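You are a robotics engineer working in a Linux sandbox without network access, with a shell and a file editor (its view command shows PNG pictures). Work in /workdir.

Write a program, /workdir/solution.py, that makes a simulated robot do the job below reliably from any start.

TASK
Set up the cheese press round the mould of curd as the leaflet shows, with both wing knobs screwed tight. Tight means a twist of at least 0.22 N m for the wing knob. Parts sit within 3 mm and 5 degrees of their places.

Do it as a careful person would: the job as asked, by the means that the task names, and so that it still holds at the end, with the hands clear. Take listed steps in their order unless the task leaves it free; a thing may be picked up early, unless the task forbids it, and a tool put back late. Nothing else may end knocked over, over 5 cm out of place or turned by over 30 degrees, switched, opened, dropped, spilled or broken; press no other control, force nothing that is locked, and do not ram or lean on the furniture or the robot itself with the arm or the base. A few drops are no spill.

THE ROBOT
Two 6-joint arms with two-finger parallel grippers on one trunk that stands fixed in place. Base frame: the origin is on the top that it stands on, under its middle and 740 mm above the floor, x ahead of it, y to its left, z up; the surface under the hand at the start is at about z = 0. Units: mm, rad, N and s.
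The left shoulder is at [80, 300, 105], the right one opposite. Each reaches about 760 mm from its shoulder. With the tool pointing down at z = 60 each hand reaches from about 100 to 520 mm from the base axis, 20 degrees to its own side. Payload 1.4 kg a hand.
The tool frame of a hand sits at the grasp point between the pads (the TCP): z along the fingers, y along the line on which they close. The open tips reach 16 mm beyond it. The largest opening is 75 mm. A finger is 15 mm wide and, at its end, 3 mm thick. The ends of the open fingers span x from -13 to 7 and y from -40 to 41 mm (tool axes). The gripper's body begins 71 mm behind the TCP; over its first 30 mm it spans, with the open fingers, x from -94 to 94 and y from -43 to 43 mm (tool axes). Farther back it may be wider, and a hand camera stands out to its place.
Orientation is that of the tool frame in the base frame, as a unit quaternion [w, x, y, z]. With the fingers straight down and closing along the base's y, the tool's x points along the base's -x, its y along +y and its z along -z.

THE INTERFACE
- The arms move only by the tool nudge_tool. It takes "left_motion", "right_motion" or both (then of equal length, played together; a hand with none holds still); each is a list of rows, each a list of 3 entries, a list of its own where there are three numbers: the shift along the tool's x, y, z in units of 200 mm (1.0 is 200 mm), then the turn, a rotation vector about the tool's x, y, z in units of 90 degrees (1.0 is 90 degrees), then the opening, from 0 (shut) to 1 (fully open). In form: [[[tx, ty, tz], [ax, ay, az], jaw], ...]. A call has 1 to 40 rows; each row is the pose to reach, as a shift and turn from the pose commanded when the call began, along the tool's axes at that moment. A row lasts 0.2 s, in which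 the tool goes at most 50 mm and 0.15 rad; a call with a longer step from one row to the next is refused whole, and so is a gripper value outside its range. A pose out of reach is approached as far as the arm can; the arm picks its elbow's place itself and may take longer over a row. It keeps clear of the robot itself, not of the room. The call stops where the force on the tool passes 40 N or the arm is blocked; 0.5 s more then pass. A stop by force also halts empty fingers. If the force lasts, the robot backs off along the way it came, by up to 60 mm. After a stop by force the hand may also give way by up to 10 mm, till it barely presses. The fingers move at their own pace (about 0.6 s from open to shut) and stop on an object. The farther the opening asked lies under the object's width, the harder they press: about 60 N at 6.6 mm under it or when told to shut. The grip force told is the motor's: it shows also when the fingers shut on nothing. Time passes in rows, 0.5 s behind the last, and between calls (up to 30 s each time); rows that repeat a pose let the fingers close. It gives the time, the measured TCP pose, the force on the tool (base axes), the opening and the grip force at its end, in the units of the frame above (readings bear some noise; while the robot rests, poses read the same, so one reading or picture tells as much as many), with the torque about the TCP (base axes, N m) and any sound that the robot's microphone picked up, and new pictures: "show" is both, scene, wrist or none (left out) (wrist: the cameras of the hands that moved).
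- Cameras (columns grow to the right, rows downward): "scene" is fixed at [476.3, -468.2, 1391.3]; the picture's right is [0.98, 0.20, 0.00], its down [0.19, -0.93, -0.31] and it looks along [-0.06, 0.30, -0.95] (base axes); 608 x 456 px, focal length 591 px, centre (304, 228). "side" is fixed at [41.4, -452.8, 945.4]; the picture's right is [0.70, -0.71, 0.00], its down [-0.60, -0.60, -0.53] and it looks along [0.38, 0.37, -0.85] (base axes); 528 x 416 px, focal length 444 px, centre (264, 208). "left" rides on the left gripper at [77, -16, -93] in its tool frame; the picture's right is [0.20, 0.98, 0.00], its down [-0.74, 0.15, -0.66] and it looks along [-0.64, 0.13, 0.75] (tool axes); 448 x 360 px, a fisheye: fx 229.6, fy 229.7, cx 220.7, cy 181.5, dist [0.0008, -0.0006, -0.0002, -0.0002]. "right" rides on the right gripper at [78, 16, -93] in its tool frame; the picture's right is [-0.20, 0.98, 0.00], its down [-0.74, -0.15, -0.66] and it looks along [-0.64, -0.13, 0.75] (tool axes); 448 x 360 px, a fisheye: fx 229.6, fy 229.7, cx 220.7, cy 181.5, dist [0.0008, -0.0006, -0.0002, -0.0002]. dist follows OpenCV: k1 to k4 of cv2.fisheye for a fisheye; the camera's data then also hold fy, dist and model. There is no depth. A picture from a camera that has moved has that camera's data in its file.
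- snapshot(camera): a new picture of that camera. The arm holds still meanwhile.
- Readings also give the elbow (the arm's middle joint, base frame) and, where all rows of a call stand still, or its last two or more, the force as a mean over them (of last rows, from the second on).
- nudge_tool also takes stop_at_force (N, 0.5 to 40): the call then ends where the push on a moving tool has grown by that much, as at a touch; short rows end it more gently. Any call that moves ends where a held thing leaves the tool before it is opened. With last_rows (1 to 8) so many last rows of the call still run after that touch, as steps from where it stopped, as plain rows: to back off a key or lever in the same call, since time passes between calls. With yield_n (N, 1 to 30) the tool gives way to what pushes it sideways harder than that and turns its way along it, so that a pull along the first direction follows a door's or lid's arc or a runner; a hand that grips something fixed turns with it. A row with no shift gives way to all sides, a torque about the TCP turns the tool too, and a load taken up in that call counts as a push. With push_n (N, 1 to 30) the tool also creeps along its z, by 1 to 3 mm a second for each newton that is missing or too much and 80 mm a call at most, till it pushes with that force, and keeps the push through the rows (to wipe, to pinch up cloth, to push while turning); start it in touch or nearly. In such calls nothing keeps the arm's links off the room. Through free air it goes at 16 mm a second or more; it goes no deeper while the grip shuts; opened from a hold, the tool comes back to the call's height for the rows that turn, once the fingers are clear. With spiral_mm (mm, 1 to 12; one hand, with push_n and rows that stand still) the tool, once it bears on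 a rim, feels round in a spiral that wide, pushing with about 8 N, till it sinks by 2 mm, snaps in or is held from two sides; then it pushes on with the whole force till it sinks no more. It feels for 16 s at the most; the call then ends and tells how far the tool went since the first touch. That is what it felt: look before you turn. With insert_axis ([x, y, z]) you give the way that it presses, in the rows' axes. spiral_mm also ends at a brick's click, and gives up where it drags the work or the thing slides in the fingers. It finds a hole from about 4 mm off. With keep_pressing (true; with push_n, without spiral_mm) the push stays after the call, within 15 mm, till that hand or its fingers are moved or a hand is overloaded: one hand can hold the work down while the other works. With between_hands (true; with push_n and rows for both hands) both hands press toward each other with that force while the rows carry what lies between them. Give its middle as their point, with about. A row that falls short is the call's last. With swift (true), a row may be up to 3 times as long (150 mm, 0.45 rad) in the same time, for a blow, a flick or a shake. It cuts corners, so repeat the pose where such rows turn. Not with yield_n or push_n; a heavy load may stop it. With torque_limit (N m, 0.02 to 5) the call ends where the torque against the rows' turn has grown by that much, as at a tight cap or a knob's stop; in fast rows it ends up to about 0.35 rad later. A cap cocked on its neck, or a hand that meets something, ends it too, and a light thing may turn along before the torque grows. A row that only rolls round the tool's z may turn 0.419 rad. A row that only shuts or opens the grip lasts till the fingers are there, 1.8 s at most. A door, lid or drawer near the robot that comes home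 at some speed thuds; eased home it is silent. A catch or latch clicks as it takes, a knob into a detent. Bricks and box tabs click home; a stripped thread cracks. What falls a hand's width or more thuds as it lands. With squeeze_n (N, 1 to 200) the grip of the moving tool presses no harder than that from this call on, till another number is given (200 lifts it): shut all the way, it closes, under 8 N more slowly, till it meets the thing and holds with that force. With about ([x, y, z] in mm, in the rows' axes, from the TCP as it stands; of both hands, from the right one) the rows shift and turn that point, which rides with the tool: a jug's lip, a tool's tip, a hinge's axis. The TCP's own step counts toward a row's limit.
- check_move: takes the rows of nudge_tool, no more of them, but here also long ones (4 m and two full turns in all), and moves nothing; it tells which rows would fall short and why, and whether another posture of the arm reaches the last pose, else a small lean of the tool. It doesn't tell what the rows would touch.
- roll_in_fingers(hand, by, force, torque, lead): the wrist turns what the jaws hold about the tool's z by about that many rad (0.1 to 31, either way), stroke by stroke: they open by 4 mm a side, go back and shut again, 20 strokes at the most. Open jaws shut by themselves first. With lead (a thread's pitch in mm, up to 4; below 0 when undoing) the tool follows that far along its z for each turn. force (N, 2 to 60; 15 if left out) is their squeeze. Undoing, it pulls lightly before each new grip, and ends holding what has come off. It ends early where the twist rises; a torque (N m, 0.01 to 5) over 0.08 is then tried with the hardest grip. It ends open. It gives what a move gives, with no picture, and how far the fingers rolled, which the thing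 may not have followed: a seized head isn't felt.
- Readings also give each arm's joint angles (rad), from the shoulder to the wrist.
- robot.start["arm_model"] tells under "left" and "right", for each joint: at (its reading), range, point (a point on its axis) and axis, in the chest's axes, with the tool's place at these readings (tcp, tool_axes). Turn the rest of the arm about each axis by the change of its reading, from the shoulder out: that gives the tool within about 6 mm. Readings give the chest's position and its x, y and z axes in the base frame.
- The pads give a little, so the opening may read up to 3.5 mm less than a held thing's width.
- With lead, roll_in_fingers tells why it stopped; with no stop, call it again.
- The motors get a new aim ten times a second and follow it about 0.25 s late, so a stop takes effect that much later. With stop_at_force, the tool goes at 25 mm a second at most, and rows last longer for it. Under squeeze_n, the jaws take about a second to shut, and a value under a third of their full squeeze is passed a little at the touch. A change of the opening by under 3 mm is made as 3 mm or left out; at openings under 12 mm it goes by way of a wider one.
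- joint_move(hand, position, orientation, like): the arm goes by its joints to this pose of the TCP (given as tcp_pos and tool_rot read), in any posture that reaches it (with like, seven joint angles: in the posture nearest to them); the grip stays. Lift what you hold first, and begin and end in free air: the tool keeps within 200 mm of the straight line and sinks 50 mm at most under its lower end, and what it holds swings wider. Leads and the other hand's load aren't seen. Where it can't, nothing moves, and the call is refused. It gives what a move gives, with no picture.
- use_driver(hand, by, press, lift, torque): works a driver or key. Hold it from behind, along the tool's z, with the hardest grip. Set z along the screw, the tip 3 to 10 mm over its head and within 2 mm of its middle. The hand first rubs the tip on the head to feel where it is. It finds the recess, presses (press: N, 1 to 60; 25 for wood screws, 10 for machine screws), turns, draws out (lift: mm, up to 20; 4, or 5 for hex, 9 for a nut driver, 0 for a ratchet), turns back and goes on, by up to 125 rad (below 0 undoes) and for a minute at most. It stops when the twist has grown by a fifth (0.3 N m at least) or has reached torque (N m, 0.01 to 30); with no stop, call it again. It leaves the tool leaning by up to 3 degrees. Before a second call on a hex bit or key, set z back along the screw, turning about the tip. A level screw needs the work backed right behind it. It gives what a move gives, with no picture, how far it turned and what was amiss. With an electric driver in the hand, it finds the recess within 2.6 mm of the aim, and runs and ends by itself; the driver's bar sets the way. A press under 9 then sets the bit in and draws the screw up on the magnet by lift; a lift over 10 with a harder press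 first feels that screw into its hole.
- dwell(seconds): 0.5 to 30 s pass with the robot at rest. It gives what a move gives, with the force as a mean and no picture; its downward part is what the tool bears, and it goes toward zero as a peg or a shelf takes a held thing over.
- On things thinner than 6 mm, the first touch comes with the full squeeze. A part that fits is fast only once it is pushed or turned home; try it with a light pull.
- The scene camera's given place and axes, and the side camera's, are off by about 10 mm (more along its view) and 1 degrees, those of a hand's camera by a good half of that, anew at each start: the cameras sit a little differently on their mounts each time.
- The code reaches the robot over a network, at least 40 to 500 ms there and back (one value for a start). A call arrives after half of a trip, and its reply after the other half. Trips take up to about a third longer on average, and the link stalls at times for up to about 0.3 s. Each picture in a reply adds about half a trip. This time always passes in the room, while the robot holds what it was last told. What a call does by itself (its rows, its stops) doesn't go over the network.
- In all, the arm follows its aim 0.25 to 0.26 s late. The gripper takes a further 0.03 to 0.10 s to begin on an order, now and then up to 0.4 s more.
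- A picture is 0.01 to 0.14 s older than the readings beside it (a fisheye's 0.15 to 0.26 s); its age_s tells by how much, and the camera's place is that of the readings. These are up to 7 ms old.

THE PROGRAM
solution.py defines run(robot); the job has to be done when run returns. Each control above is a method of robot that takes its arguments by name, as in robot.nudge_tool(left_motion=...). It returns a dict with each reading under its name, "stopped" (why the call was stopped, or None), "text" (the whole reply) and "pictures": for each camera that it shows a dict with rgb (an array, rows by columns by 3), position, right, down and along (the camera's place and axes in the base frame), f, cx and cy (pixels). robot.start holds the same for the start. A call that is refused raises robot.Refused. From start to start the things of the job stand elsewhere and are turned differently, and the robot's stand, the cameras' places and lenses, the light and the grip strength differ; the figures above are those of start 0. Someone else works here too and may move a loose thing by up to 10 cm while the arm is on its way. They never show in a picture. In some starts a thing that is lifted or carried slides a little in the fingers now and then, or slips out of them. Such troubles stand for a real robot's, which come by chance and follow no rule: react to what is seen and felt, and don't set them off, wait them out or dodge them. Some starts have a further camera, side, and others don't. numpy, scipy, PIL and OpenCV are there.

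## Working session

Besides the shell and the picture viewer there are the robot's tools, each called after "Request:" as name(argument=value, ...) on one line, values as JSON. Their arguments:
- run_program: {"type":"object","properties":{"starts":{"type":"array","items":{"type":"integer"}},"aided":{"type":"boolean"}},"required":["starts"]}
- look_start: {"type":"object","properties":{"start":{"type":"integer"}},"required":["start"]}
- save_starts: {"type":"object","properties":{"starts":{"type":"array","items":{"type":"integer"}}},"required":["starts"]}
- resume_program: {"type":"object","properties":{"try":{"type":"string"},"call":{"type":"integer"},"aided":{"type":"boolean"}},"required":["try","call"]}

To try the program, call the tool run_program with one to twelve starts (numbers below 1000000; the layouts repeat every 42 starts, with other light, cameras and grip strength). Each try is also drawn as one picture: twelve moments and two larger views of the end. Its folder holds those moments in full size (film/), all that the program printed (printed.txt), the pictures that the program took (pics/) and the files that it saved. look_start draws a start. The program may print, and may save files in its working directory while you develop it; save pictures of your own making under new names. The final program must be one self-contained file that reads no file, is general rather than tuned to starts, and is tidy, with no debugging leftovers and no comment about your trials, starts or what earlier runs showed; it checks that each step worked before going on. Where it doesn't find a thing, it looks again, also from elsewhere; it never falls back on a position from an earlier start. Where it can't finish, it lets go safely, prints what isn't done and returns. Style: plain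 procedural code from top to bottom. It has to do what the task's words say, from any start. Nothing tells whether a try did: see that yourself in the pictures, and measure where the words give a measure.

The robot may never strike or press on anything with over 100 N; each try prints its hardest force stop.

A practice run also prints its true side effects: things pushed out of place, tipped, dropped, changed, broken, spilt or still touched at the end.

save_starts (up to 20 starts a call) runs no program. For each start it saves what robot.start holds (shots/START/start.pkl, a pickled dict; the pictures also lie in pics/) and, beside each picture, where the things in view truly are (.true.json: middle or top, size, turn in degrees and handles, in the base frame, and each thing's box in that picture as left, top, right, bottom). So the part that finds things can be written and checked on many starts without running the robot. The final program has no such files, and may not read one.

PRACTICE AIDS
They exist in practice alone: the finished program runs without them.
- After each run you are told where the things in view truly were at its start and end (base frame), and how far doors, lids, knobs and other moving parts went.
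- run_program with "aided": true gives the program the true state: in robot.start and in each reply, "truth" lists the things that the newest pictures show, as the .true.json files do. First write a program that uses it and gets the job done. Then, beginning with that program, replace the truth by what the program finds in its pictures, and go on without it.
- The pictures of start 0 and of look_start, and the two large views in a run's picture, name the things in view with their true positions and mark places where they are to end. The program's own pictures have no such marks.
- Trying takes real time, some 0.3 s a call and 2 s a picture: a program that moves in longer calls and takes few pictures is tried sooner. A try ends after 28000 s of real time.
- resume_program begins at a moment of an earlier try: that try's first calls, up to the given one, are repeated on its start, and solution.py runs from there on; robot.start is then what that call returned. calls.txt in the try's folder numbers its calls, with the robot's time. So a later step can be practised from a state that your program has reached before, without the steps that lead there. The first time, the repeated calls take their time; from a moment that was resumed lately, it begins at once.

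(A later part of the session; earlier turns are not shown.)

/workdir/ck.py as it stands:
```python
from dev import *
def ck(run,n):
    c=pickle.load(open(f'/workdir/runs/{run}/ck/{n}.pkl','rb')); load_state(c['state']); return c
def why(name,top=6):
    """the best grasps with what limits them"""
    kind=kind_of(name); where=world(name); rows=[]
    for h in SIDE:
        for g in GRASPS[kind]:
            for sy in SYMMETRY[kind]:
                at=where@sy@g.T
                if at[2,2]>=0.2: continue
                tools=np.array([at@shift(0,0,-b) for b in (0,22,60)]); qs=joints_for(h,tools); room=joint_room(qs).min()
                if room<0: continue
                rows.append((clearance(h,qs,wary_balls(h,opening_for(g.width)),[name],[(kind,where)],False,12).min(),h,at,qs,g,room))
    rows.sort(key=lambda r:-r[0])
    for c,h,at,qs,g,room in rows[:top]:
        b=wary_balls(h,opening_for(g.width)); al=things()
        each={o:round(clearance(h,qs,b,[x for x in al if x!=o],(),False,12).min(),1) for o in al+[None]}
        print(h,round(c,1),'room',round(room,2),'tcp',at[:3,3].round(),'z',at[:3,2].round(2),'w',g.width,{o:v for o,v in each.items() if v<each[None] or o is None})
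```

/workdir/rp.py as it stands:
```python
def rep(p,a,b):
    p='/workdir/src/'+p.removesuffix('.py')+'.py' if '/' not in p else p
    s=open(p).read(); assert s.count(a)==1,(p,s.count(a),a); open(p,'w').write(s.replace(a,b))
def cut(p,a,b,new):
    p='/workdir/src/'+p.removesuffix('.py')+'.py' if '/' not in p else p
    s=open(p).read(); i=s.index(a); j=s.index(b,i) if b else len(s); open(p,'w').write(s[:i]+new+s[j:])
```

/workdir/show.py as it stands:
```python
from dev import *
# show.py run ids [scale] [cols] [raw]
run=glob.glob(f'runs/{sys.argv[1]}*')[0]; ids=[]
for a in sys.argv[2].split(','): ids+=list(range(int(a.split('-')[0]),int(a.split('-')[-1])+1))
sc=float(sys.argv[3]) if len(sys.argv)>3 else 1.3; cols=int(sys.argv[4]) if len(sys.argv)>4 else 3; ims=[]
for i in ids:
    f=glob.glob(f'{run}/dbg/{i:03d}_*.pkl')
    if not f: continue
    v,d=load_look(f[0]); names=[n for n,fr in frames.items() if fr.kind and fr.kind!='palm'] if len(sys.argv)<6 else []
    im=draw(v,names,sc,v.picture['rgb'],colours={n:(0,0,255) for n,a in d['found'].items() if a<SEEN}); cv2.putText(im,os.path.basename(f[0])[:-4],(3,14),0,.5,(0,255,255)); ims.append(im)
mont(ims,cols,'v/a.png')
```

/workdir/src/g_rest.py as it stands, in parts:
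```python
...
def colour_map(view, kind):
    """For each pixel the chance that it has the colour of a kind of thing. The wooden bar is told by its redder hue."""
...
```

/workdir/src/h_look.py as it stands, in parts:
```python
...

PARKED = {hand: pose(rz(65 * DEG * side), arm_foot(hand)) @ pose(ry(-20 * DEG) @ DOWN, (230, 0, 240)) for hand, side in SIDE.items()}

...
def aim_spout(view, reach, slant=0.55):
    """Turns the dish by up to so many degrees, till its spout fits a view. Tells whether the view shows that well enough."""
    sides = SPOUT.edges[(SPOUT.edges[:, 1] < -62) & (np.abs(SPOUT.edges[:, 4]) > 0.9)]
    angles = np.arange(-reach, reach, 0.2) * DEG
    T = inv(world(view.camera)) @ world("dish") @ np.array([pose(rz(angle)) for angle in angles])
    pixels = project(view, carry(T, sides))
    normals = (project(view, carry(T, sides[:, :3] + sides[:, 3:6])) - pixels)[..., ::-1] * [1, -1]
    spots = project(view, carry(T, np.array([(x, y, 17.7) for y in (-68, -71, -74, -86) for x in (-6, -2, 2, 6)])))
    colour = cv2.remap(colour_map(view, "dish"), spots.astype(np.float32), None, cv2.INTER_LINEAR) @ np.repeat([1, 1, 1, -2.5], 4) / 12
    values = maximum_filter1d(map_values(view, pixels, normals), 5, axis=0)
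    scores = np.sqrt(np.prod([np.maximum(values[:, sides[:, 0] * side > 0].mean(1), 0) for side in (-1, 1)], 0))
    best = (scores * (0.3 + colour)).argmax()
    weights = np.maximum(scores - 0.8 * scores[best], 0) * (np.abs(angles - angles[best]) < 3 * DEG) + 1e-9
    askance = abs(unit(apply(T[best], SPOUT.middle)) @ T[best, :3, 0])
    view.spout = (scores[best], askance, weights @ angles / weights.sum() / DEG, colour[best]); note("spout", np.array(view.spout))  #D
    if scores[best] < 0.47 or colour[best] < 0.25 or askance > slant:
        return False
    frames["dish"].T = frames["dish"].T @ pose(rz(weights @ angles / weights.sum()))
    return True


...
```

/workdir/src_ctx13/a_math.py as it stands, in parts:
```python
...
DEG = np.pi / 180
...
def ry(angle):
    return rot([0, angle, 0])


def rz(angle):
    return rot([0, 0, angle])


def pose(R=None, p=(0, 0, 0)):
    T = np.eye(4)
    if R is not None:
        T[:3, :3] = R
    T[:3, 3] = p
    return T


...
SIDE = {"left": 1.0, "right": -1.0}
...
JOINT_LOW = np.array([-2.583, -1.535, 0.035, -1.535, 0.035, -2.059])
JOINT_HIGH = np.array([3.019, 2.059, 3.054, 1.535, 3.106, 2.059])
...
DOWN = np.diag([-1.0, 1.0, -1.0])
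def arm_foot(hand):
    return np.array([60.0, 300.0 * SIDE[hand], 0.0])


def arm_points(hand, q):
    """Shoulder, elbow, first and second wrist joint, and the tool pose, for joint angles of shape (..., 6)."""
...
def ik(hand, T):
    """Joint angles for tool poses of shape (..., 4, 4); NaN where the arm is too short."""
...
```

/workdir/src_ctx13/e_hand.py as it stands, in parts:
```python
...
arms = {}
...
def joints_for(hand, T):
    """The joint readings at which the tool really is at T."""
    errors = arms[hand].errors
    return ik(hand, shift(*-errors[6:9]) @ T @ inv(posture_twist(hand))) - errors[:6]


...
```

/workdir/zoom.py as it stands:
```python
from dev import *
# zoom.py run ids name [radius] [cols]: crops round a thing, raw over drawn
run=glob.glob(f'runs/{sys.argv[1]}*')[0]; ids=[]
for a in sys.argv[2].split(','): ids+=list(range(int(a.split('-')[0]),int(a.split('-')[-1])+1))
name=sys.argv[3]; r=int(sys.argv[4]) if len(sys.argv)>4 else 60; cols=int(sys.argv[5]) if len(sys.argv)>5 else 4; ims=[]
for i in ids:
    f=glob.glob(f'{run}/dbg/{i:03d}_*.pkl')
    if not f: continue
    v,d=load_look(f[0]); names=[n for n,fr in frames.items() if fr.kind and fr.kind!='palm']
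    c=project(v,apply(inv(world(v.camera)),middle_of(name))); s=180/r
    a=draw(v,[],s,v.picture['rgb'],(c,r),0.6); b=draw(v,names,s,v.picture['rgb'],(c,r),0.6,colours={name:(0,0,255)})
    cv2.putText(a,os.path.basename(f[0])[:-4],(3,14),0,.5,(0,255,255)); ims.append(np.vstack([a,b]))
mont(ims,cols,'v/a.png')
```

```bash
cd /workdir && cat src/f_motion.py; grep -A28 'SHORT' runs/053_start90/log.txt | grep -v '^\(left\|right\)_' | head -30; grep -n 'look\|spout' runs/053_start90/log.txt | sed -n 18,60p
```

```text
# ---------------------------------------------------------------- moving the arms
# The joints are soft and have friction, so each command leads its aim by the friction in the way that the joint is to
# go, by the give under the load and the wanted push, and by a learnt remainder.

STIFFNESS = np.array([80.0, 80, 80, 10, 10, 10]) * 1000
FRICTION = np.array([0.41, 0.34, 0.41, 0.92, 0.67, 0.78]) * DEG
link = Record(robot=None, reply=None, view=None, cameras=[], base_goal=None, base_home=None, leaflet_fit=0.0)


class Setback(Exception):
    """A step did not work and may be tried again."""


def read_joints(reply, hand):
    w, x, y, z = reply[hand + "_tool_rot"]
    return ik(hand, pose(Rotation.from_quat([x, y, z, w]).as_matrix(), reply[hand + "_tcp_pos"]))


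def take_readings(reply):
    link.reply = reply
    for hand in SIDE:
        hand_moved(hand, read_joints(reply, hand))
        set_gap(hand, reply[hand + "_finger_gap"])


def give(hand, q, force, point, torque=(0, 0, 0)):
    """How far the joints' commands must lead for this force and torque (room's axes, N and N mm) at a point of the tool."""
    R = true_pose(hand, q)[:3, :3]
    force = R.T @ force
    return arm_jacobian(hand, q + arms[hand].errors[:6]).T @ np.r_[force, np.cross(point, force) + R.T @ torque] / STIFFNESS


def friction_lead(hand, q, lean):
    """The lead that overcomes the joints' friction, which grows with the arm's own weight on them, and their sag."""
    _, elbow, knuckle, _, T = arm_points(hand, q + 1e-4 * np.eye(7, 6))
    lift = 2.1 * elbow[:, 2] + 4.0 * knuckle[:, 2] + 93 * T[:, 2, 2]
    drag = (lift[:6] - lift[6]) / 1e-4 / STIFFNESS
    return lean * (FRICTION + np.abs(drag)) + 0.24 * drag


def load_give(hand, q):
    arm = arms[hand]
    if arm.held is None:
        return 0.0
    return give(hand, q, arm.weight * UP, apply(frames[arm.held].T, MODELS[frames[arm.held].kind].middle))


def send(hand, commands, jaws, **options):
    """Plays joint commands as rows; ends with a setback if the robot stops them."""
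    arm, rows, last = arms[hand], [], arms[hand].command
    for command, jaw in zip(commands, np.broadcast_to(jaws, len(commands))):
        command = np.clip(command, JOINT_LOW + [0, 0, FOREARM_BEND + 0.1, 0, 0, 0] + 0.01, JOINT_HIGH - 0.01)
        step = inv(fk(hand, last)) @ fk(hand, command)
        n = int(max(norm(step[:3, 3]) / 45, norm(rotvec(step[:3, :3])) / 0.135)) + 1
        rows += [(last + (command - last) * (k + 1) / n, float(jaw)) for k in range(n)]
        last = command
    for first in range(0, len(rows), 40):
        part, back = rows[first:first + 40], inv(fk(hand, arm.command))
        steps = [back @ fk(hand, command) for command, _ in part]
        motion = [[(step[:3, 3] / 200).tolist(), (rotvec(step[:3, :3]) / (np.pi / 2)).tolist(), jaw] for step, (_, jaw) in zip(steps, part)]
        was = arm.q, arm.command  #D
        try:
            take_readings(link.robot.nudge_tool(**{hand + "_motion": motion}, **options))
        except link.robot.Refused as why:
            raise Setback(f"the robot refuses a move: {why}") from why
        dev_move(hand, was, part)  #D
        arm.command, arm.jaw = part[-1]
        if link.reply["stopped"]:
            arm.command = arm.q
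            raise Setback(link.reply["stopped"])
        if "short" in link.reply["text"]:
            note("SHORT", link.reply["text"][:600])  #D
            arm.command = arm.q
            raise Setback(f"the {hand} arm fell short")


def drive(hand, qs, leads=0.0, jaws=None, learn=True, **options):
    """Takes the joints through these readings, one a row; `leads` are further leads of the commands, for a push."""
    arm, commands, lean = arms[hand], [], np.zeros(6)
    if np.isnan(qs).any():
        raise Setback(f"the {hand} arm can't reach that far")
    for before, q in zip([arm.q, *qs], qs):
        lean = np.clip(lean + (q - before) / (0.2 * DEG), -1, 1)
        commands.append(q + arm.bias + friction_lead(hand, q, lean) + load_give(hand, q))
    send(hand, np.array(commands) + leads, arm.jaw if jaws is None else jaws, **options)
    if learn and np.abs(qs[-1] - arm.q).max() < 3 * DEG:
        arm.bias = np.clip(arm.bias + 0.45 * (qs[-1] - arm.q) * (np.abs(lean) > 0.9), -1.5 * DEG, 1.5 * DEG)


def eased(length, step):
    """Fractions of a way, one a row, that start and end gently."""
    places, at = [], 0.0
    while at < length - 0.05 * step or not places:
        at += min(step, 0.45 * step + 0.8 * at, 0.2 * step + 0.45 * (length - at))
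        places.append(min(at / max(length, 1e-6), 1))
    return np.array(places[:-1] + [1.0])


def way_length(A, B):
    return max(norm(A[:3, 3] - B[:3, 3]), 280 * norm(rotvec(A[:3, :3].T @ B[:3, :3])))


def straight(hand, A, B, step):
    qs = joints_for(hand, np.array([blend(A, B, t) for t in eased(way_length(A, B), step)]))
    if joint_room(qs).min() < -0.02:
        raise Setback(f"the {hand} arm can't reach that far")
    return qs


def glide(hand, T, step=12.0, **options):
    """Moves the tool in a straight line, `step` mm a row."""
    drive(hand, straight(hand, world(hand), T, step), **options)


def settle(hand, T, within, points=np.zeros((1, 3)), tries=3):
    """Corrects the tool till these points of it are as near to their places as asked, and returns how near they are."""
    for attempt in range(tries + 1):
        off = norm((apply(world(hand), points) - apply(T, points)) * [1, 1, 0.4]).max()
        if off < within or attempt == tries:
            return off
        q = straight(hand, T, T, 1)[-1]
        drive(hand, [(arms[hand].q + q) / 2, q])


def stand_off(hand, T, ways):
    """The first pose that the arm can reach of those so far back from T and so far up."""
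    poses = np.array([shift(0, 0, up) @ T @ shift(0, 0, -back) for back, up in ways])
    return poses[np.minimum(joint_room(joints_for(hand, poses)), 0.04).argmax()]


def set_jaws(hand, opening, **options):
    send(hand, [arms[hand].command] * 2, opening / 75, **options)


# ---------------------------------------------------------------- paths through free air
# Paths run in stances: the tool's bearing, distance and height from the arm's foot, and how far it has turned, apart from
# the bearing, since the path began.

STANCE_SCALE = np.array([400, 1, 1, 200, 200, 170])
RANDOM = np.random.default_rng(1)


def bearing_of(hand, T):
    return heading(T[:3, 3] - arm_foot(hand))


def stance_of(hand, T):
    p, now = T[:3, 3] - arm_foot(hand), world(hand)
    turn = rz(-heading(p)) @ T[:3, :3] @ now[:3, :3].T @ rz(bearing_of(hand, now))
    return np.array([heading(p), np.hypot(p[0], p[1]), p[2], *rotvec(turn)])


def path_ends(hand, goal):
    """The stances here and at the goal, with the turn between them taken the way round that the last joint can go."""
    short = np.array([stance_of(hand, world(hand)), stance_of(hand, goal)])
    long = short.copy()
    long[1, 3:] -= 2 * np.pi * unit(short[1, 3:])
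    rolls = [joints_for(hand, stance_poses(hand, np.linspace(*ends, 30)))[:, 5] for ends in (short, long)]
    return long if np.abs(np.diff(rolls[0])).sum() > np.abs(np.diff(rolls[1])).sum() + 1 else short


def stance_poses(hand, stances):
    (bearing, distance, height), now = stances.T[:3], world(hand)
    turn = Rotation.from_rotvec(bearing[:, None] * UP) * Rotation.from_rotvec(stances[:, 3:])
    T = np.tile(np.eye(4), (len(bearing), 1, 1))
    T[:, :3, :3] = turn.as_matrix() @ rz(-bearing_of(hand, now)) @ now[:3, :3]
    T[:, :3, 3] = arm_foot(hand) + np.column_stack([distance * np.cos(bearing), distance * np.sin(bearing), height])
    return T


def plan_path(hand, goal, balls, margin, rounds):
    """Grows two trees of stances, from here and from the goal, till they meet. Returns a path that keeps a margin from
    everything, as rows of stance and clearance, or None."""
    ends = path_ends(hand, goal) * STANCE_SCALE
    end_room = clearance(hand, joints_for(hand, stance_poses(hand, ends / STANCE_SCALE)), balls)
    floor, widening = min(ends[:, 2].min() - 5, 130), 0.12 + np.maximum(-end_room, 0) / 30
    sway = np.array([120, 110, 130, *((10, 25) if arms[hand].held in ("mould", "dish") else (40, 90)), 110])

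    def free(points):
        qs = joints_for(hand, stance_poses(hand, points / STANCE_SCALE))
        away = norm(points[:, None] - ends)
        good = (joint_room(qs) > np.minimum(0.05, 0.001 * away.min(1) - 0.03)) & (points[:, 2] > floor)
        if good.any():
            good[good] = clearance(hand, qs[good], balls, limit=margin + 1) > np.minimum(margin, (end_room - 2 + widening * away[good]).min(1))
        return good

    def between(a, b):
        return a + (b - a) * np.linspace(0, 1, int(norm(b - a) / 12) + 2)[:, None]

    def shortened(path):
        for _ in range(40):
            i, j = np.sort(RANDOM.choice(len(path), 2, replace=False))
            leg = between(path[i], path[j])
            if norm(path[j] - path[i]) < 0.97 * norm(np.diff(path[i:j + 1], axis=0)).sum() and free(leg).all():
                path = np.vstack([path[:i], leg, path[j + 1:]])
        qs = joints_for(hand, stance_poses(hand, path / STANCE_SCALE))
        return np.column_stack([path / STANCE_SCALE, clearance(hand, qs, balls)])

    trees, tried = [[ends[:1]], [ends[1:]]], set()
    for _ in range(rounds * (end_room[1] > -9)):
        tips = [np.array([branch[-1] for branch in tree]) for tree in trees]
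        gaps = norm(tips[0][:, None] - tips[1])
        pairs = [divmod(k, len(tips[1])) for k in np.argsort(gaps.ravel())[:len(tried) + 4].tolist()]
        for i, j in [pair for pair in pairs if pair not in tried][:4]:
            tried.add((i, j))
            bridge = between(tips[0][i], tips[1][j])
            if free(bridge).all():
                return shortened(np.vstack([trees[0][i][:-1], bridge, trees[1][j][-2::-1]]))
        for tree, nodes, others in zip(trees, tips, tips[::-1]):
            aims = np.vstack([nodes[RANDOM.integers(len(nodes), size=16)], others[RANDOM.integers(len(others), size=8)]])
            aims += RANDOM.normal(size=aims.shape) * sway + [0, 0, 40, 0, 0, 0]
            aims[:, 3:5] = np.clip(aims[:, 3:5], ends[:, 3:5].min(0) - 2 * sway[3:5], ends[:, 3:5].max(0) + 2 * sway[3:5])
            roots = norm(aims[:, None] - nodes).argmin(1)
            shoots = nodes[roots, None] + unit(aims - nodes[roots])[:, None] * (12 * np.arange(1, 9)[:, None])
            lengths = free(shoots.reshape(-1, 6)).reshape(len(aims), -1).cumprod(1).sum(1)
            tree += [np.vstack([tree[root], shoot[:n]]) for root, shoot, n in zip(roots, shoots, lengths) if n]
    return None


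def check_arrival(hand, q):
    """An arm that ends well off its aim is held up by something or, if it feels nothing, has a command other than was
    thought, as after a row that fell short."""
    arm = arms[hand]
    if (np.abs(q - arm.q) < 1.3 * DEG + FRICTION).all():
        return
    note("OFF AIM", (q - arm.q) / DEG, link.reply[hand + "_contact_force"], link.reply[hand + "_torque"])  #D
    if norm(link.reply[hand + "_contact_force"]) > 7 + arm.weight * bool(arm.held):
        drive(hand, [arm.q], learn=False)
        raise Setback(f"the {hand} arm is held up")
    arm.command = arm.command - (q - arm.q)
    drive(hand, [(arm.q + q) / 2, q], learn=False)


def travel(hand, goal, opening=None):
    """Takes the tool to a pose round whatever is in the way, the slower the nearer it passes."""
    arm = arms[hand]
    balls = carried_balls(hand) if opening is None else np.vstack([carried_balls(hand), hand_balls(hand, opening)[:2 * len(FINGER_BALLS)]])
    for margin, rounds in ((24, 40), (14, 40), (9, 120), (5, 250)):
        path = plan_path(hand, goal, balls, margin, rounds)
        if path is not None:
            break
    else:
        raise Setback(f"the {hand} arm finds no free way")
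    poses = stance_poses(hand, path[:, :6])
    qs = joints_for(hand, poses)
    steps = np.maximum([way_length(A, B) for A, B in zip(poses, poses[1:])], 260 * np.abs(np.diff(qs, axis=0)).max(1))
    speed = np.clip(1.1 * minimum_filter1d(path[1:, 6], 5), 12, 28 if arm.held else 38)
    rows = np.r_[0, np.cumsum(steps / speed + 1e-6)]
    at = eased(rows[-1], 1.0) * rows[-1]
    qs = np.column_stack([np.interp(np.r_[at, at[-1]], rows, q) for q in qs.T])
    arm.bias = arm.bias * np.exp(-norm(qs[-1] - arm.q))
    drive(hand, qs, jaws=None if opening is None else opening / 75, learn=False)
    check_arrival(hand, qs[-1])
[29 83s] SHORT clock: 83.3
[29 83s] SETBACK the right arm fell short 
[30 83s] look 19 scene 9 {'base': 0.64, 'pin': 0.11}
[31 83s] look 20 side 9 {'base': 0.61}
[31 83s] goal [474.02 139.64  -5.13] 26
[31 83s]   truth base [481.0, 136.0, 112.0] [0.0, 224.0] -165.0 0
[31 83s]   mine [481.89 128.02  -2.97] 14.3 base [481.89 128.02  -2.97] 14.3
[31 83s] drag left 3.7 [-14.31  29.3   -2.27] z 114 tilt 68
[33 90s] look 21 left 1 {'base': 0.63}
[35 93s] look 22 left 1 {'base': 0.65}
[37 96s]   gap 7.6
[38 99s]   pull 3.0 [8.85 2.42 3.51] [7.4, -4.1, -0.8]
[41 102s] look 23 left 1 {'base': 0.69}
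--
[57 138s] SHORT clock: 137.9
[57 138s] SETBACK the right arm fell short 
[58 138s] look 29 scene 9 {'base': 0.65, 'pin': 0.1}
[59 138s] look 30 side 9 {'base': 0.61}
[60 138s] look 31 scene 9 {'dish': 0.63, 'pin': 0.11}
[60 138s] search scene unsure ['dish'] missing []
[61 138s] look 33 side 10 {'dish': 0.72}
[61 138s] search side unsure [] missing []
[62 138s] look 35 left 4 {'dish': 0.75}
[62 138s] search left unsure [] missing []
[63 138s] search right unsure [] missing []
[64 138s] look 39 scene 9 {'dish': 0.65, 'pin': 0.13}
[64 138s] search scene unsure [] missing []
93:[58 138s] look 29 scene 9 {'base': 0.65, 'pin': 0.1}
94:[59 138s] look 30 side 9 {'base': 0.61}
95:[60 138s] look 31 scene 9 {'dish': 0.63, 'pin': 0.11}
97:[61 138s] look 33 side 10 {'dish': 0.72}
99:[62 138s] look 35 left 4 {'dish': 0.75}
102:[64 138s] look 39 scene 9 {'dish': 0.65, 'pin': 0.13}
104:[65 138s] look 41 side 10 {'dish': 0.73}
106:[67 150s] look 43 left 4 {'dish': 0.79}
107:[67 150s] spout [  0.75   0.04 -40.83   0.94]
109:[69 153s] look 44 left 9 {'dish': 0.65}
110:[71 156s] look 45 left 9 {'dish': 0.6}
112:[77 164s] look 46 left 10 {'washer 1': 0.28, 'dish': 0.6}
114:[79 171s] look 47 left 6 {'dish': 0.66}
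115:[81 173s] look 48 left 6 {'base': 0.54, 'dish': 0.67}
119:[89 183s] look 49 left 6 {'base': 0.58, 'dish': 0.61}
120:[89 183s] spout [0.5  0.59 4.4  0.92]
123:[94 189s] look 50 left 7 {'pin': 0.23, 'dish': 0.68}
125:[96 194s] look 51 left 6 {'dish': 0.68}
126:[96 194s] spout [0.54 0.1  1.97 0.17]
127:[96 194s] spout [0.54 0.1  1.97 0.17]
128:[98 198s] look 52 left 9 {'dish': 0.62}
129:[98 198s] spout [0.7  0.18 1.96 0.22]
130:[98 198s] spout [0.7  0.18 1.96 0.22]
131:[100 201s] look 53 left 7 {'dish': 0.7, 'knob 2': 0.24}
132:[100 201s] spout [0.71 0.02 2.6  0.17]
133:[100 201s] spout [0.71 0.02 2.6  0.17]
134:[102 205s] look 54 left 8 {'dish': 0.65}
135:[102 205s] spout [0.28 0.05 2.11 0.17]
136:[102 205s] spout [0.28 0.05 2.11 0.17]
137:[102 205s] SETBACK the dish's spout isn't seen 
138:[103 205s] look 55 scene 9 {'base': 0.66, 'pin': 0.09}
139:[104 205s] look 56 side 9 {'base': 0.59}
140:[106 211s] look 57 left 4 {'dish': 0.63}
142:[108 214s] look 58 left 6 {'dish': 0.7}
143:[108 214s] spout [0.6  0.1  2.02 0.17]
144:[108 214s] spout [0.6  0.1  2.02 0.17]
145:[110 216s] look 59 left 7 {'dish': 0.7}
146:[110 216s] spout [  0.47   0.28 -15.53   0.16]
147:[110 216s] spout [  0.47   0.28 -15.53   0.16]
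148:[112 219s] look 60 left 7 {'dish': 0.67, 'knob 2': 0.25}
149:[112 219s] spout [0.73 0.02 2.57 0.12]
150:[112 219s] spout [0.73 0.02 2.57 0.12]
151:[114 223s] look 61 left 8 {'dish': 0.64}
```

```bash
cd /workdir && cat mv.py; ./py mv.py 053_start90 26-30; ./py mv.py 053_start90 55-57; sed -n 27,30p runs/053_start90/calls.txt | cut -c1-300; sed -n 1,70p src/e_hand.py; ./py zoom.py 053_start90 51-54 dish 90 4
```

```text
from dev import *
def moves(run):
    f=open(f'/workdir/runs/{run}/moves.pkl','rb')
    while 1:
        try: yield pickle.load(f)
        except EOFError: return
if __name__=='__main__':
    a,b=map(int,sys.argv[2].split('-'))
    for m in moves(sys.argv[1]):
        if a<=m['call']<=b:
            h=m['hand']; A,B,C=fk(h,m['q0']),fk(h,m['q']),fk(h,m['rows'][-1])
            print(m['call'],h[0],len(m['rows']),'moved',(B-A)[:3,3].round(1),'turn',(rotvec(B[:3,:3]@A[:3,:3].T)/DEG).round(1),'cmd-q',((m['rows'][-1]-m['q'])/DEG).round(1),'F',m['force'],'T',m['torque'],m['stopped'] or '')
28 r 29 moved [-205.6 -553.3  157.6] turn [ -15.7   56.3 -133. ] cmd-q [-0.4  0.4 -0.9  0.5  0.9  0.8] F [0.8, 0.7, -2.1] T [-0.01, -0.02, 0.04] 
29 r 2 moved [ 0.2  0.2 -0. ] turn [ 0.1  0.  -0.4] cmd-q [-0.  -1.4  1.3  0.4  0.7 -0.2] F [0.7, -0.5, 0.0] T [-0.03, -0.01, 0.01] 
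56 r 31 moved [-207.9 -543.1  165.4] turn [ -15.6   54.  -132.2] cmd-q [-0.2  1.2 -2.   0.6  0.2  0.4] F [-0.6, 2.3, -1.8] T [-0.03, -0.01, 0.04] 
57 r 2 moved [ 0.2 -0.1  0.7] turn [-0.1  0.1 -0. ] cmd-q [ 0.5  1.5 -1.8  0.4 -1.3 -1.2] F [-0.3, 0.7, -1.8] T [0.0, -0.03, 0.01] 
27 75.1 s snapshot
28 82.4 s nudge_tool
29 83.3 s nudge_tool
30 83.5 s snapshot


# ---------------------------------------------------------------- the hands in the filter
# An arm's errors are six joint offsets, a shift of its foot, and a small twist of the tool that changes with posture.

CAMERA_MOUNT = {"left": pose(rot([-0.5991, -0.4877, 1.304]), (77.5, -16.0, -93.5)),
                "right": pose(rot([-0.5151, -0.6324, 1.6898]), (77.5, 16.0, -93.5))}
POSTURE_SIGMAS = np.r_[[2.0] * 3, [0.4 * DEG] * 3]
ARM_SIGMAS = np.r_[[1.6 * DEG] * 6, 6, 6, 5, POSTURE_SIGMAS]
arms = {}


def add_hand(hand, q, gap):
    arms[hand] = Record(q=q, command=q, errors=np.zeros(15), gain=None, bias=np.zeros(6), jaw=1.0, held=None, weight=0.0, mishaps=[])
    frames[hand] = Record(kind="palm", parent=None, T=None, block=new_block(ARM_SIGMAS), arm=arms[hand])
    locate_hand(hand)
    put(hand + " camera", world(hand) @ CAMERA_MOUNT[hand], (5, 5, 0.5 * DEG, 0.5 * DEG), hand)
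    for name in fingers(hand):
        frames[name] = Record(kind="finger_" + name[-1], parent=hand, T=None, block=np.zeros(0, int), arm=None)
    set_gap(hand, gap)


def fingers(hand):
    return [hand + " finger a", hand + " finger b"]


def set_gap(hand, gap):
    arms[hand].gap = gap
    for name, side in zip(fingers(hand), (1, -1)):
        frames[name].T = shift(0, side * (gap / 2 if gap > 0.4 else -1.15), 0)


def posture_twist(hand):
    return pose(rot(arms[hand].errors[12:]), arms[hand].errors[9:12])


def true_pose(hand, q):
    """Where the tool really is at these joint readings."""
    errors = arms[hand].errors
    return shift(*errors[6:9]) @ fk(hand, q + errors[:6]) @ posture_twist(hand)


def joints_for(hand, T):
    """The joint readings at which the tool really is at T."""
    errors = arms[hand].errors
    return ik(hand, shift(*-errors[6:9]) @ T @ inv(posture_twist(hand))) - errors[:6]


def locate_hand(hand):
    arm = arms[hand]
    frames[hand].T = true_pose(hand, arm.q)
    arm.gain = np.hstack([arm_jacobian(hand, arm.q + arm.errors[:6]), np.eye(6)[:, :3] @ frames[hand].T[:3, :3].T, np.eye(6)])


def lose_posture(hand, times=1.5):
    """Allows for the tool being less well placed than was thought."""
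    block = frames[hand].block[9:]
    belief.cov[block, block] += (times * POSTURE_SIGMAS) ** 2


def hand_moved(hand, q):
    """Takes a new joint reading; what was known of the posture's twist fades with the way gone."""
    arm, block = arms[hand], frames[hand].block[9:]
    way = norm(q - arm.q)
    keep = np.exp(-way / 1.2 - 0.02 * min(way / (2 * DEG), 1))
    belief.cov[block, :] *= keep
    belief.cov[:, block] *= keep
    belief.cov[block, block] += (1 - keep ** 2) * POSTURE_SIGMAS ** 2
    arm.q, arm.errors = q, arm.errors * np.r_[np.ones(9), np.full(6, keep)]
    locate_hand(hand)
```

View /workdir/v/a.png

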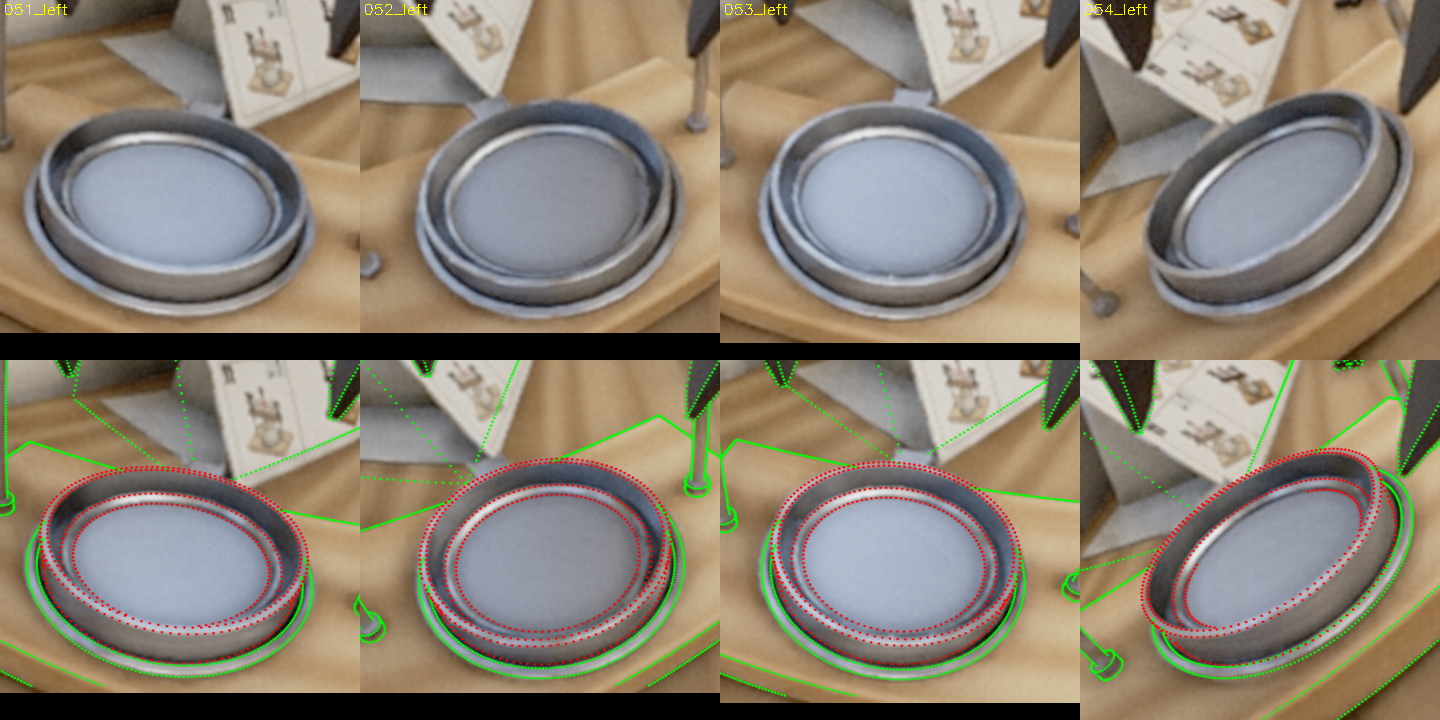

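```bash
cd /workdir && sed -n 95,172p src/a_math.py; cat > t64.py <<'E'
from ck import *
ck('053_start90',55)
for h in SIDE: print(ik(h,PARKED[h])/DEG, joints_for(h,PARKED[h])/DEG)
print(JOINT_LOW/DEG,JOINT_HIGH/DEG)
for t in (25,30,35):
    P=pose(rz(65*DEG),arm_foot('left'))@pose(ry(-t*DEG)@DOWN,(230,0,240)); print(t,ik('left',P)/DEG)
E
./py t64.py; grep -h "OFF AIM" runs/053_*/log.txt
```

```text
def turn_onto(a, b):
    """The smallest rotation that takes direction a to direction b."""
    return rot(unit(np.cross(a, b)) * angle_between(a, b))


def blend(A, B, t):
    return pose(A[:3, :3] @ rot(t * rotvec(A[:3, :3].T @ B[:3, :3])), A[:3, 3] + t * (B[:3, 3] - A[:3, 3]))


# ---------------------------------------------------------------- arm kinematics

SIDE = {"left": 1.0, "right": -1.0}
OTHER = {"left": "right", "right": "left"}
JOINT_LOW = np.array([-2.583, -1.535, 0.035, -1.535, 0.035, -2.059])
JOINT_HIGH = np.array([3.019, 2.059, 3.054, 1.535, 3.106, 2.059])
UPPER_ARM, FOREARM, FOREARM_BEND, WRIST = 264.0, np.hypot(245.0, 60.0), np.arctan2(60.0, 245.0), 74.0
WRIST_TO_TCP = np.array([44.0, 0.0, 166.4])
DOWN = np.diag([-1.0, 1.0, -1.0])


def arm_foot(hand):
    return np.array([60.0, 300.0 * SIDE[hand], 0.0])


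def arm_points(hand, q):
    """Shoulder, elbow, first and second wrist joint, and the tool pose, for joint angles of shape (..., 6)."""
    s, q = SIDE[hand], np.moveaxis(np.asarray(q, float), -1, 0)[..., None]
    out = np.cos(q[0]) * [1, 0, 0] - s * np.sin(q[0]) * [0, 1, 0]
    side = np.cross(UP, out)
    pitch, lean, roll = q[1] + q[2] + q[3], s * (q[4] - np.pi / 2), s * q[5]
    along = [out * np.sin(a) + UP * np.cos(a) for a in (q[1], q[1] + q[2] - FOREARM_BEND, pitch)]
    shoulder = arm_foot(hand) + 20 * out + 105 * UP
    elbow = shoulder + UPPER_ARM * along[0]
    knuckle = elbow + FOREARM * along[1]
    wrist = knuckle + WRIST * along[2]
    z = along[2] * np.cos(lean) + side * np.sin(lean)
    x0 = np.cross(side, along[2])
    x = x0 * np.cos(roll) - np.cross(z, x0) * np.sin(roll)
    T = np.zeros(z.shape[:-1] + (4, 4))
    T[..., :3, :3] = np.stack([x, np.cross(z, x), z], -1)
    T[..., :3, 3], T[..., 3, 3] = wrist + T[..., :3, :3] @ WRIST_TO_TCP, 1
    return shoulder, elbow, knuckle, wrist, T


def fk(hand, q):
    return arm_points(hand, q)[-1]


def ik(hand, T):
    """Joint angles for tool poses of shape (..., 4, 4); NaN where the arm is too short."""
    s, R = SIDE[hand], T[..., :3, :3]
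    w = T[..., :3, 3] - R @ WRIST_TO_TCP - arm_foot(hand) - 105 * UP
    yaw = np.arctan2(w[..., 1], w[..., 0])
    c, n = np.cos(yaw)[..., None], np.sin(yaw)[..., None]
    out, side, up = c * R[..., 0, :] + n * R[..., 1, :], c * R[..., 1, :] - n * R[..., 0, :], R[..., 2, :]
    lean = np.arcsin(np.clip(side[..., 2], -1, 1))
    pitch = np.pi - np.arctan2(out[..., 2], -up[..., 2])
    roll = np.arctan2(-side[..., 0], side[..., 1])
    r = np.hypot(w[..., 0], w[..., 1]) - 20 - WRIST * np.sin(pitch)
    z = w[..., 2] - WRIST * np.cos(pitch)
    with np.errstate(invalid="ignore"):
        bend = np.arccos((r * r + z * z - UPPER_ARM ** 2 - FOREARM ** 2) / (2 * UPPER_ARM * FOREARM))
    q1 = np.arctan2(r, z) - np.arctan2(FOREARM * np.sin(bend), UPPER_ARM + FOREARM * np.cos(bend))
    q2 = bend + FOREARM_BEND
    return np.stack([-s * yaw, q1, q2, pitch - q1 - q2, np.pi / 2 + s * lean, s * roll], -1)


def joint_room(q):
    """How far the nearest joint is from its end; an elbow that is nearly straight or nearly shut counts as an end."""
    elbow = np.minimum(0.5 * (q[..., 2] - FOREARM_BEND - 0.45), 2.72 - q[..., 2])
    room = np.minimum(np.minimum(q - JOINT_LOW, JOINT_HIGH - q).min(-1), elbow)
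    return np.nan_to_num(room, nan=-1.0)


def arm_jacobian(hand, q):
    """Shift and turn of the tool, in its own axes, for each joint."""
    steps = inv(fk(hand, q)) @ fk(hand, q + 1e-4 * np.eye(6))
    return np.vstack([steps[:, :3, 3].T, steps[:, 2, 1], steps[:, 0, 2], steps[:, 1, 0]]) / 1e-4
[-65.   -11.81  87.8   84.01  90.     0.  ] [-66.78 -13.06  88.34  82.6   91.66   2.51]
[-65.   -11.81  87.8   84.01  90.     0.  ] [-62.76  -8.64  84.67  89.29  90.03   4.43]
[-147.99  -87.95    2.01  -87.95    2.01 -117.97] [172.98 117.97 174.98  87.95 177.96 117.97]
25 [-65.   -16.4   92.21  79.19  90.    -0.  ]
30 [-65.   -21.01  96.69  74.32  90.    -0.  ]
35 [-65.   -25.63 101.2   69.42  90.    -0.  ]
[302 468s] OFF AIM [-0.01 -0.11 -1.74  1.64 -0.42 -0.39] [-0.2, 1.8, -1.9] [-0.04, -0.03, -0.05]
[388 611s] OFF AIM [ 0.37 -0.89  1.82 -1.06  0.29 -0.01] [1.9, 4.5, -0.2] [-0.04, 0.07, -0.03]
[229 354s] OFF AIM [-0.41 -0.32 -2.42  3.06  0.54 -1.55] [-2.2, -1.8, 0.1] [-0.01, 0.01, 0.05]
[642 1037s] OFF AIM [ 0.08 -0.81  1.74 -0.71  0.02 -0.07] [-2.2, -2.0, -1.5] [-0.01, 0.05, -0.02]
[200 328s] OFF AIM [ 1.76  0.14 -0.02 -0.96  0.9   1.07] [-0.5, 0.2, 1.0] [-0.02, -0.04, 0.01]
[542 904s] OFF AIM [-0.68 -0.58  1.93 -1.24 -0.15  0.16] [-1.0, 3.0, -0.8] [0.02, -0.04, 0.04]
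[668 1120s] OFF AIM [ 0.11  0.91 -2.17  1.41  0.2  -0.07] [-2.1, 1.2, -1.9] [-0.01, -0.02, -0.01]
[28 82s] OFF AIM [ 0.01 -0.36  0.33  2.86  0.22  0.06] [0.8, 0.7, -2.1] [-0.01, -0.02, 0.04]
[56 137s] OFF AIM [ 0.2   0.9  -0.77  2.47 -0.49 -0.28] [-0.6, 2.3, -1.8] [-0.03, -0.01, 0.04]
```

```bash
cd /workdir && python3 - <<'E'
from rp import *
rep('h_look','pose(ry(-20 * DEG) @ DOWN, (230, 0, 240))','pose(ry(-27 * DEG) @ DOWN, (250, 0, 250))')
rep('f_motion','''    arm = arms[hand]
    if (np.abs(q - arm.q) < 1.3''','''    arm, q = arms[hand], np.clip(q, JOINT_LOW + 0.03, JOINT_HIGH - 0.03)
    if (np.abs(q - arm.q) < 1.5''')
rep('h_look','''    colour = cv2.remap(colour_map(view, "dish"), spots.astype(np.float32), None, cv2.INTER_LINEAR) @ np.repeat([1, 1, 1, -2.5], 4) / 12
''','''    colour = cv2.remap(colour_map(view, "dish"), spots.astype(np.float32), None, cv2.INTER_LINEAR)
    colour = colour @ np.repeat([1, 1, 1, -2.5 if reach > 30 else -1], 4) / 12
''')
E
cat > t64.py <<'E'
from ck import *
for h in SIDE: print(ik(h,PARKED[h])/DEG, PARKED[h][:3,3], [p.round() for p in arm_points(h,ik(h,PARKED[h]))[:4]])
E
./py t64.py; W=200 ./lg 053_start117 '= fit washer 1' | head -120
```

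```text
[-65.   -13.27  88.05  78.22  90.    -0.  ] [165.65 526.58 250.  ] [array([ 68., 318., 105.]), array([ 43., 263., 362.]), array([136., 463., 484.]), array([150., 494., 418.])]
[-65.   -13.27  88.05  78.22  90.    -0.  ] [ 165.65 -526.58  250.  ] [array([  68., -318.,  105.]), array([  43., -263.,  362.]), array([ 136., -463.,  484.]), array([ 150., -494.,  418.])]
[404 ===== fit washer 1 checkpoint 404 cpu 69 wall 748 MB 322
[404 plan washer 1 right cost 2.11 tilt 50 [-10.16 0. 8.08] None
[407 look 138 right 9 {'washer 1': 0.8}
[409 look 139 right 5 {'washer 1': 0.66}
[412 closed washer 1 24.1 [-1.07 -0.59 0.44]
[414 look 140 right 5 {'washer 1': 0.82}
[414 place washer 1 cost 1.06 drop 12
[416 look 141 right 4 {'washer 1': 0.79}
[419 look 142 left 10 {'base': 0.65, 'washer 1': 0.27}
[420 look 143 right 4 {'washer 1': 0.81}
[423 lined up 2 2.6 [[1.5, 1, 6]]
[423 belief - truth [ 0. -2. -5.]
[424 look 144 left 10 {'base': 0.64, 'washer 1': 0.45}
[425 look 145 right 4 {'washer 1': 0.77}
[428 lined up 2 0.6 [[-0.6, -0.5, 6.8]]
[428 belief - truth [-5. -4. 2.]
[432 sunk [[3.8, -0.2, 2.9]] [3.4, 1.3, 2.9]
[433 sunk [[1.2, 1, 1.9]] [3.6, 0.5, 5.1]
[434 sunk [[0.9, -0.2, 2.3]] [3.1, 1, 4.5]
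[435 sunk [[0.9, -1.1, 2.3]] [1.5, 0.6, 4.5]
[436 sunk [[2.2, -2, 2.2]] [2.3, 0.2, 2.2]
[438 look 146 right 4 {'washer 1': 0.73}
[440 look 147 left 10 {'base': 0.63, 'washer 1': 0.51}
[441 look 148 right 4 {'washer 1': 0.73}
[443 lined up 2 1.6 [[0.4, -0.2, 5.3]]
[443 belief - truth [-3. -2. -1.]
[446 sunk [[2.8, -1.1, 2.6]] [1.8, 0.9, 3.4]
[447 sunk [[0.7, 0, 2]] [3.4, -0.8, 4.5]
[448 sunk [[0.5, -0, 2.1]] [4, 1, 4.2]
[449 sunk [[0.8, -1.3, 2]] [3.7, 0.5, 3.2]
[450 sunk [[-5.8, -1.4, -8.2]] [2.1, 0.4, 2.9]
[452 look 149 left 9 {'base': 0.64}
[453 look 150 right 4 {'washer 1': 0.71}
[453 runs free [0.07] 0 5.2
[455 look 151 right 4 {'washer 1': 0.75}
[457 look 152 left 10 {'base': 0.63, 'washer 1': 0.26}
[458 look 153 right 4 {'washer 1': 0.76}
[461 lined up 2 1.4 [[-0.6, 0.1, 3.5]]
[461 belief - truth [-5. -3. -4.]
[465 sunk [[2.6, 1.1, 2.6]] [2.1, 1.2, 3.1]
[466 sunk [[-0.7, 0.4, 1.6]] [2.7, 1.5, 5.1]
[467 sunk [[0.6, 0.8, 2.1]] [3.1, -0.4, 2.5]
[468 sunk [[1, -0.1, 2.3]] [3.2, 0.1, 3]
[469 sunk [[0.9, -1.6, 2.3]] [3.4, 0.9, 3.3]
[471 look 154 right 4 {'washer 1': 0.76}
[473 look 155 left 10 {'base': 0.62, 'washer 1': 0.33}
[474 look 156 right 4 {'washer 1': 0.76}
[475 lined up 2 2.7 [[-0.1, -0.5, 6.1]]
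[475 belief - truth [-5. -3. -4.]
[476 look 157 left 10 {'base': 0.62, 'washer 1': 0.33}
[477 look 158 right 4 {'washer 1': 0.76}
[480 lined up 2 0.7 [[0.3, -0.7, 6.9]]
[480 belief - truth [-6. -4. 3.]
[484 sunk [[2, -0.1, 3]] [2.1, 0.3, 2.7]
[485 sunk [[0.1, 0.1, 2.2]] [2.8, 0.8, 4.4]
[486 sunk [[0.4, 0.4, 2.4]] [2.3, 0.8, 3.2]
[487 sunk [[0.2, 0.1, 2.5]] [3.5, 1.4, 3.5]
[488 sunk [[1.1, -1.7, 2.5]] [3.2, 0.8, 3.7]
[490 look 159 right 4 {'washer 1': 0.75}
[490 SETBACK the washer 1 doesn't go in 
[491 look 160 scene 9 {'base': 0.77}
[492 look 161 side 9 {'base': 0.65}
[493 SETBACK there is no room to set the washer 1 down 
[494 look 162 scene 9 {'base': 0.76}
[495 look 163 side 9 {'base': 0.65}
[496 SETBACK there is no room to set the washer 1 down 
[497 look 164 scene 9 {'base': 0.76}
[498 look 165 side 9 {'base': 0.65}
[499 SETBACK there is no room to set the washer 1 down 
[500 look 166 scene 9 {'base': 0.76}
[501 look 167 side 9 {'base': 0.65}
[502 SETBACK there is no room to set the washer 1 down 
[503 look 168 scene 9 {'base': 0.76}
[504 look 169 side 9 {'base': 0.66}
[505 SETBACK there is no room to set the washer 1 down 
[506 look 170 scene 9 {'base': 0.76}
[507 look 171 side 9 {'base': 0.66}
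[508 SETBACK there is no room to set the washer 1 down 
[509 look 172 scene 9 {'base': 0.76}
[510 look 173 side 9 {'base': 0.65}
[511 SETBACK there is no room to set the washer 1 down 
[512 look 174 scene 9 {'base': 0.76}
[513 look 175 side 9 {'base': 0.65}
[514 SETBACK there is no room to set the washer 1 down 
[515 look 176 scene 9 {'base': 0.76}
[516 look 177 side 9 {'base': 0.65}
[517 SETBACK there is no room to set the washer 1 down 
```

```bash
cd /workdir && ./py zoom.py 053_start117 142,143,144,147,149,150,152,155 'washer 1' 36 4; ./py show.py 053_start117 144,145 1.5 2 && cp v/a.png v/b.png; ./py zoom.py 053_start117 142,143,144,147,149,150,152,155 'washer 1' 36 4
```

```text
(no output)
```

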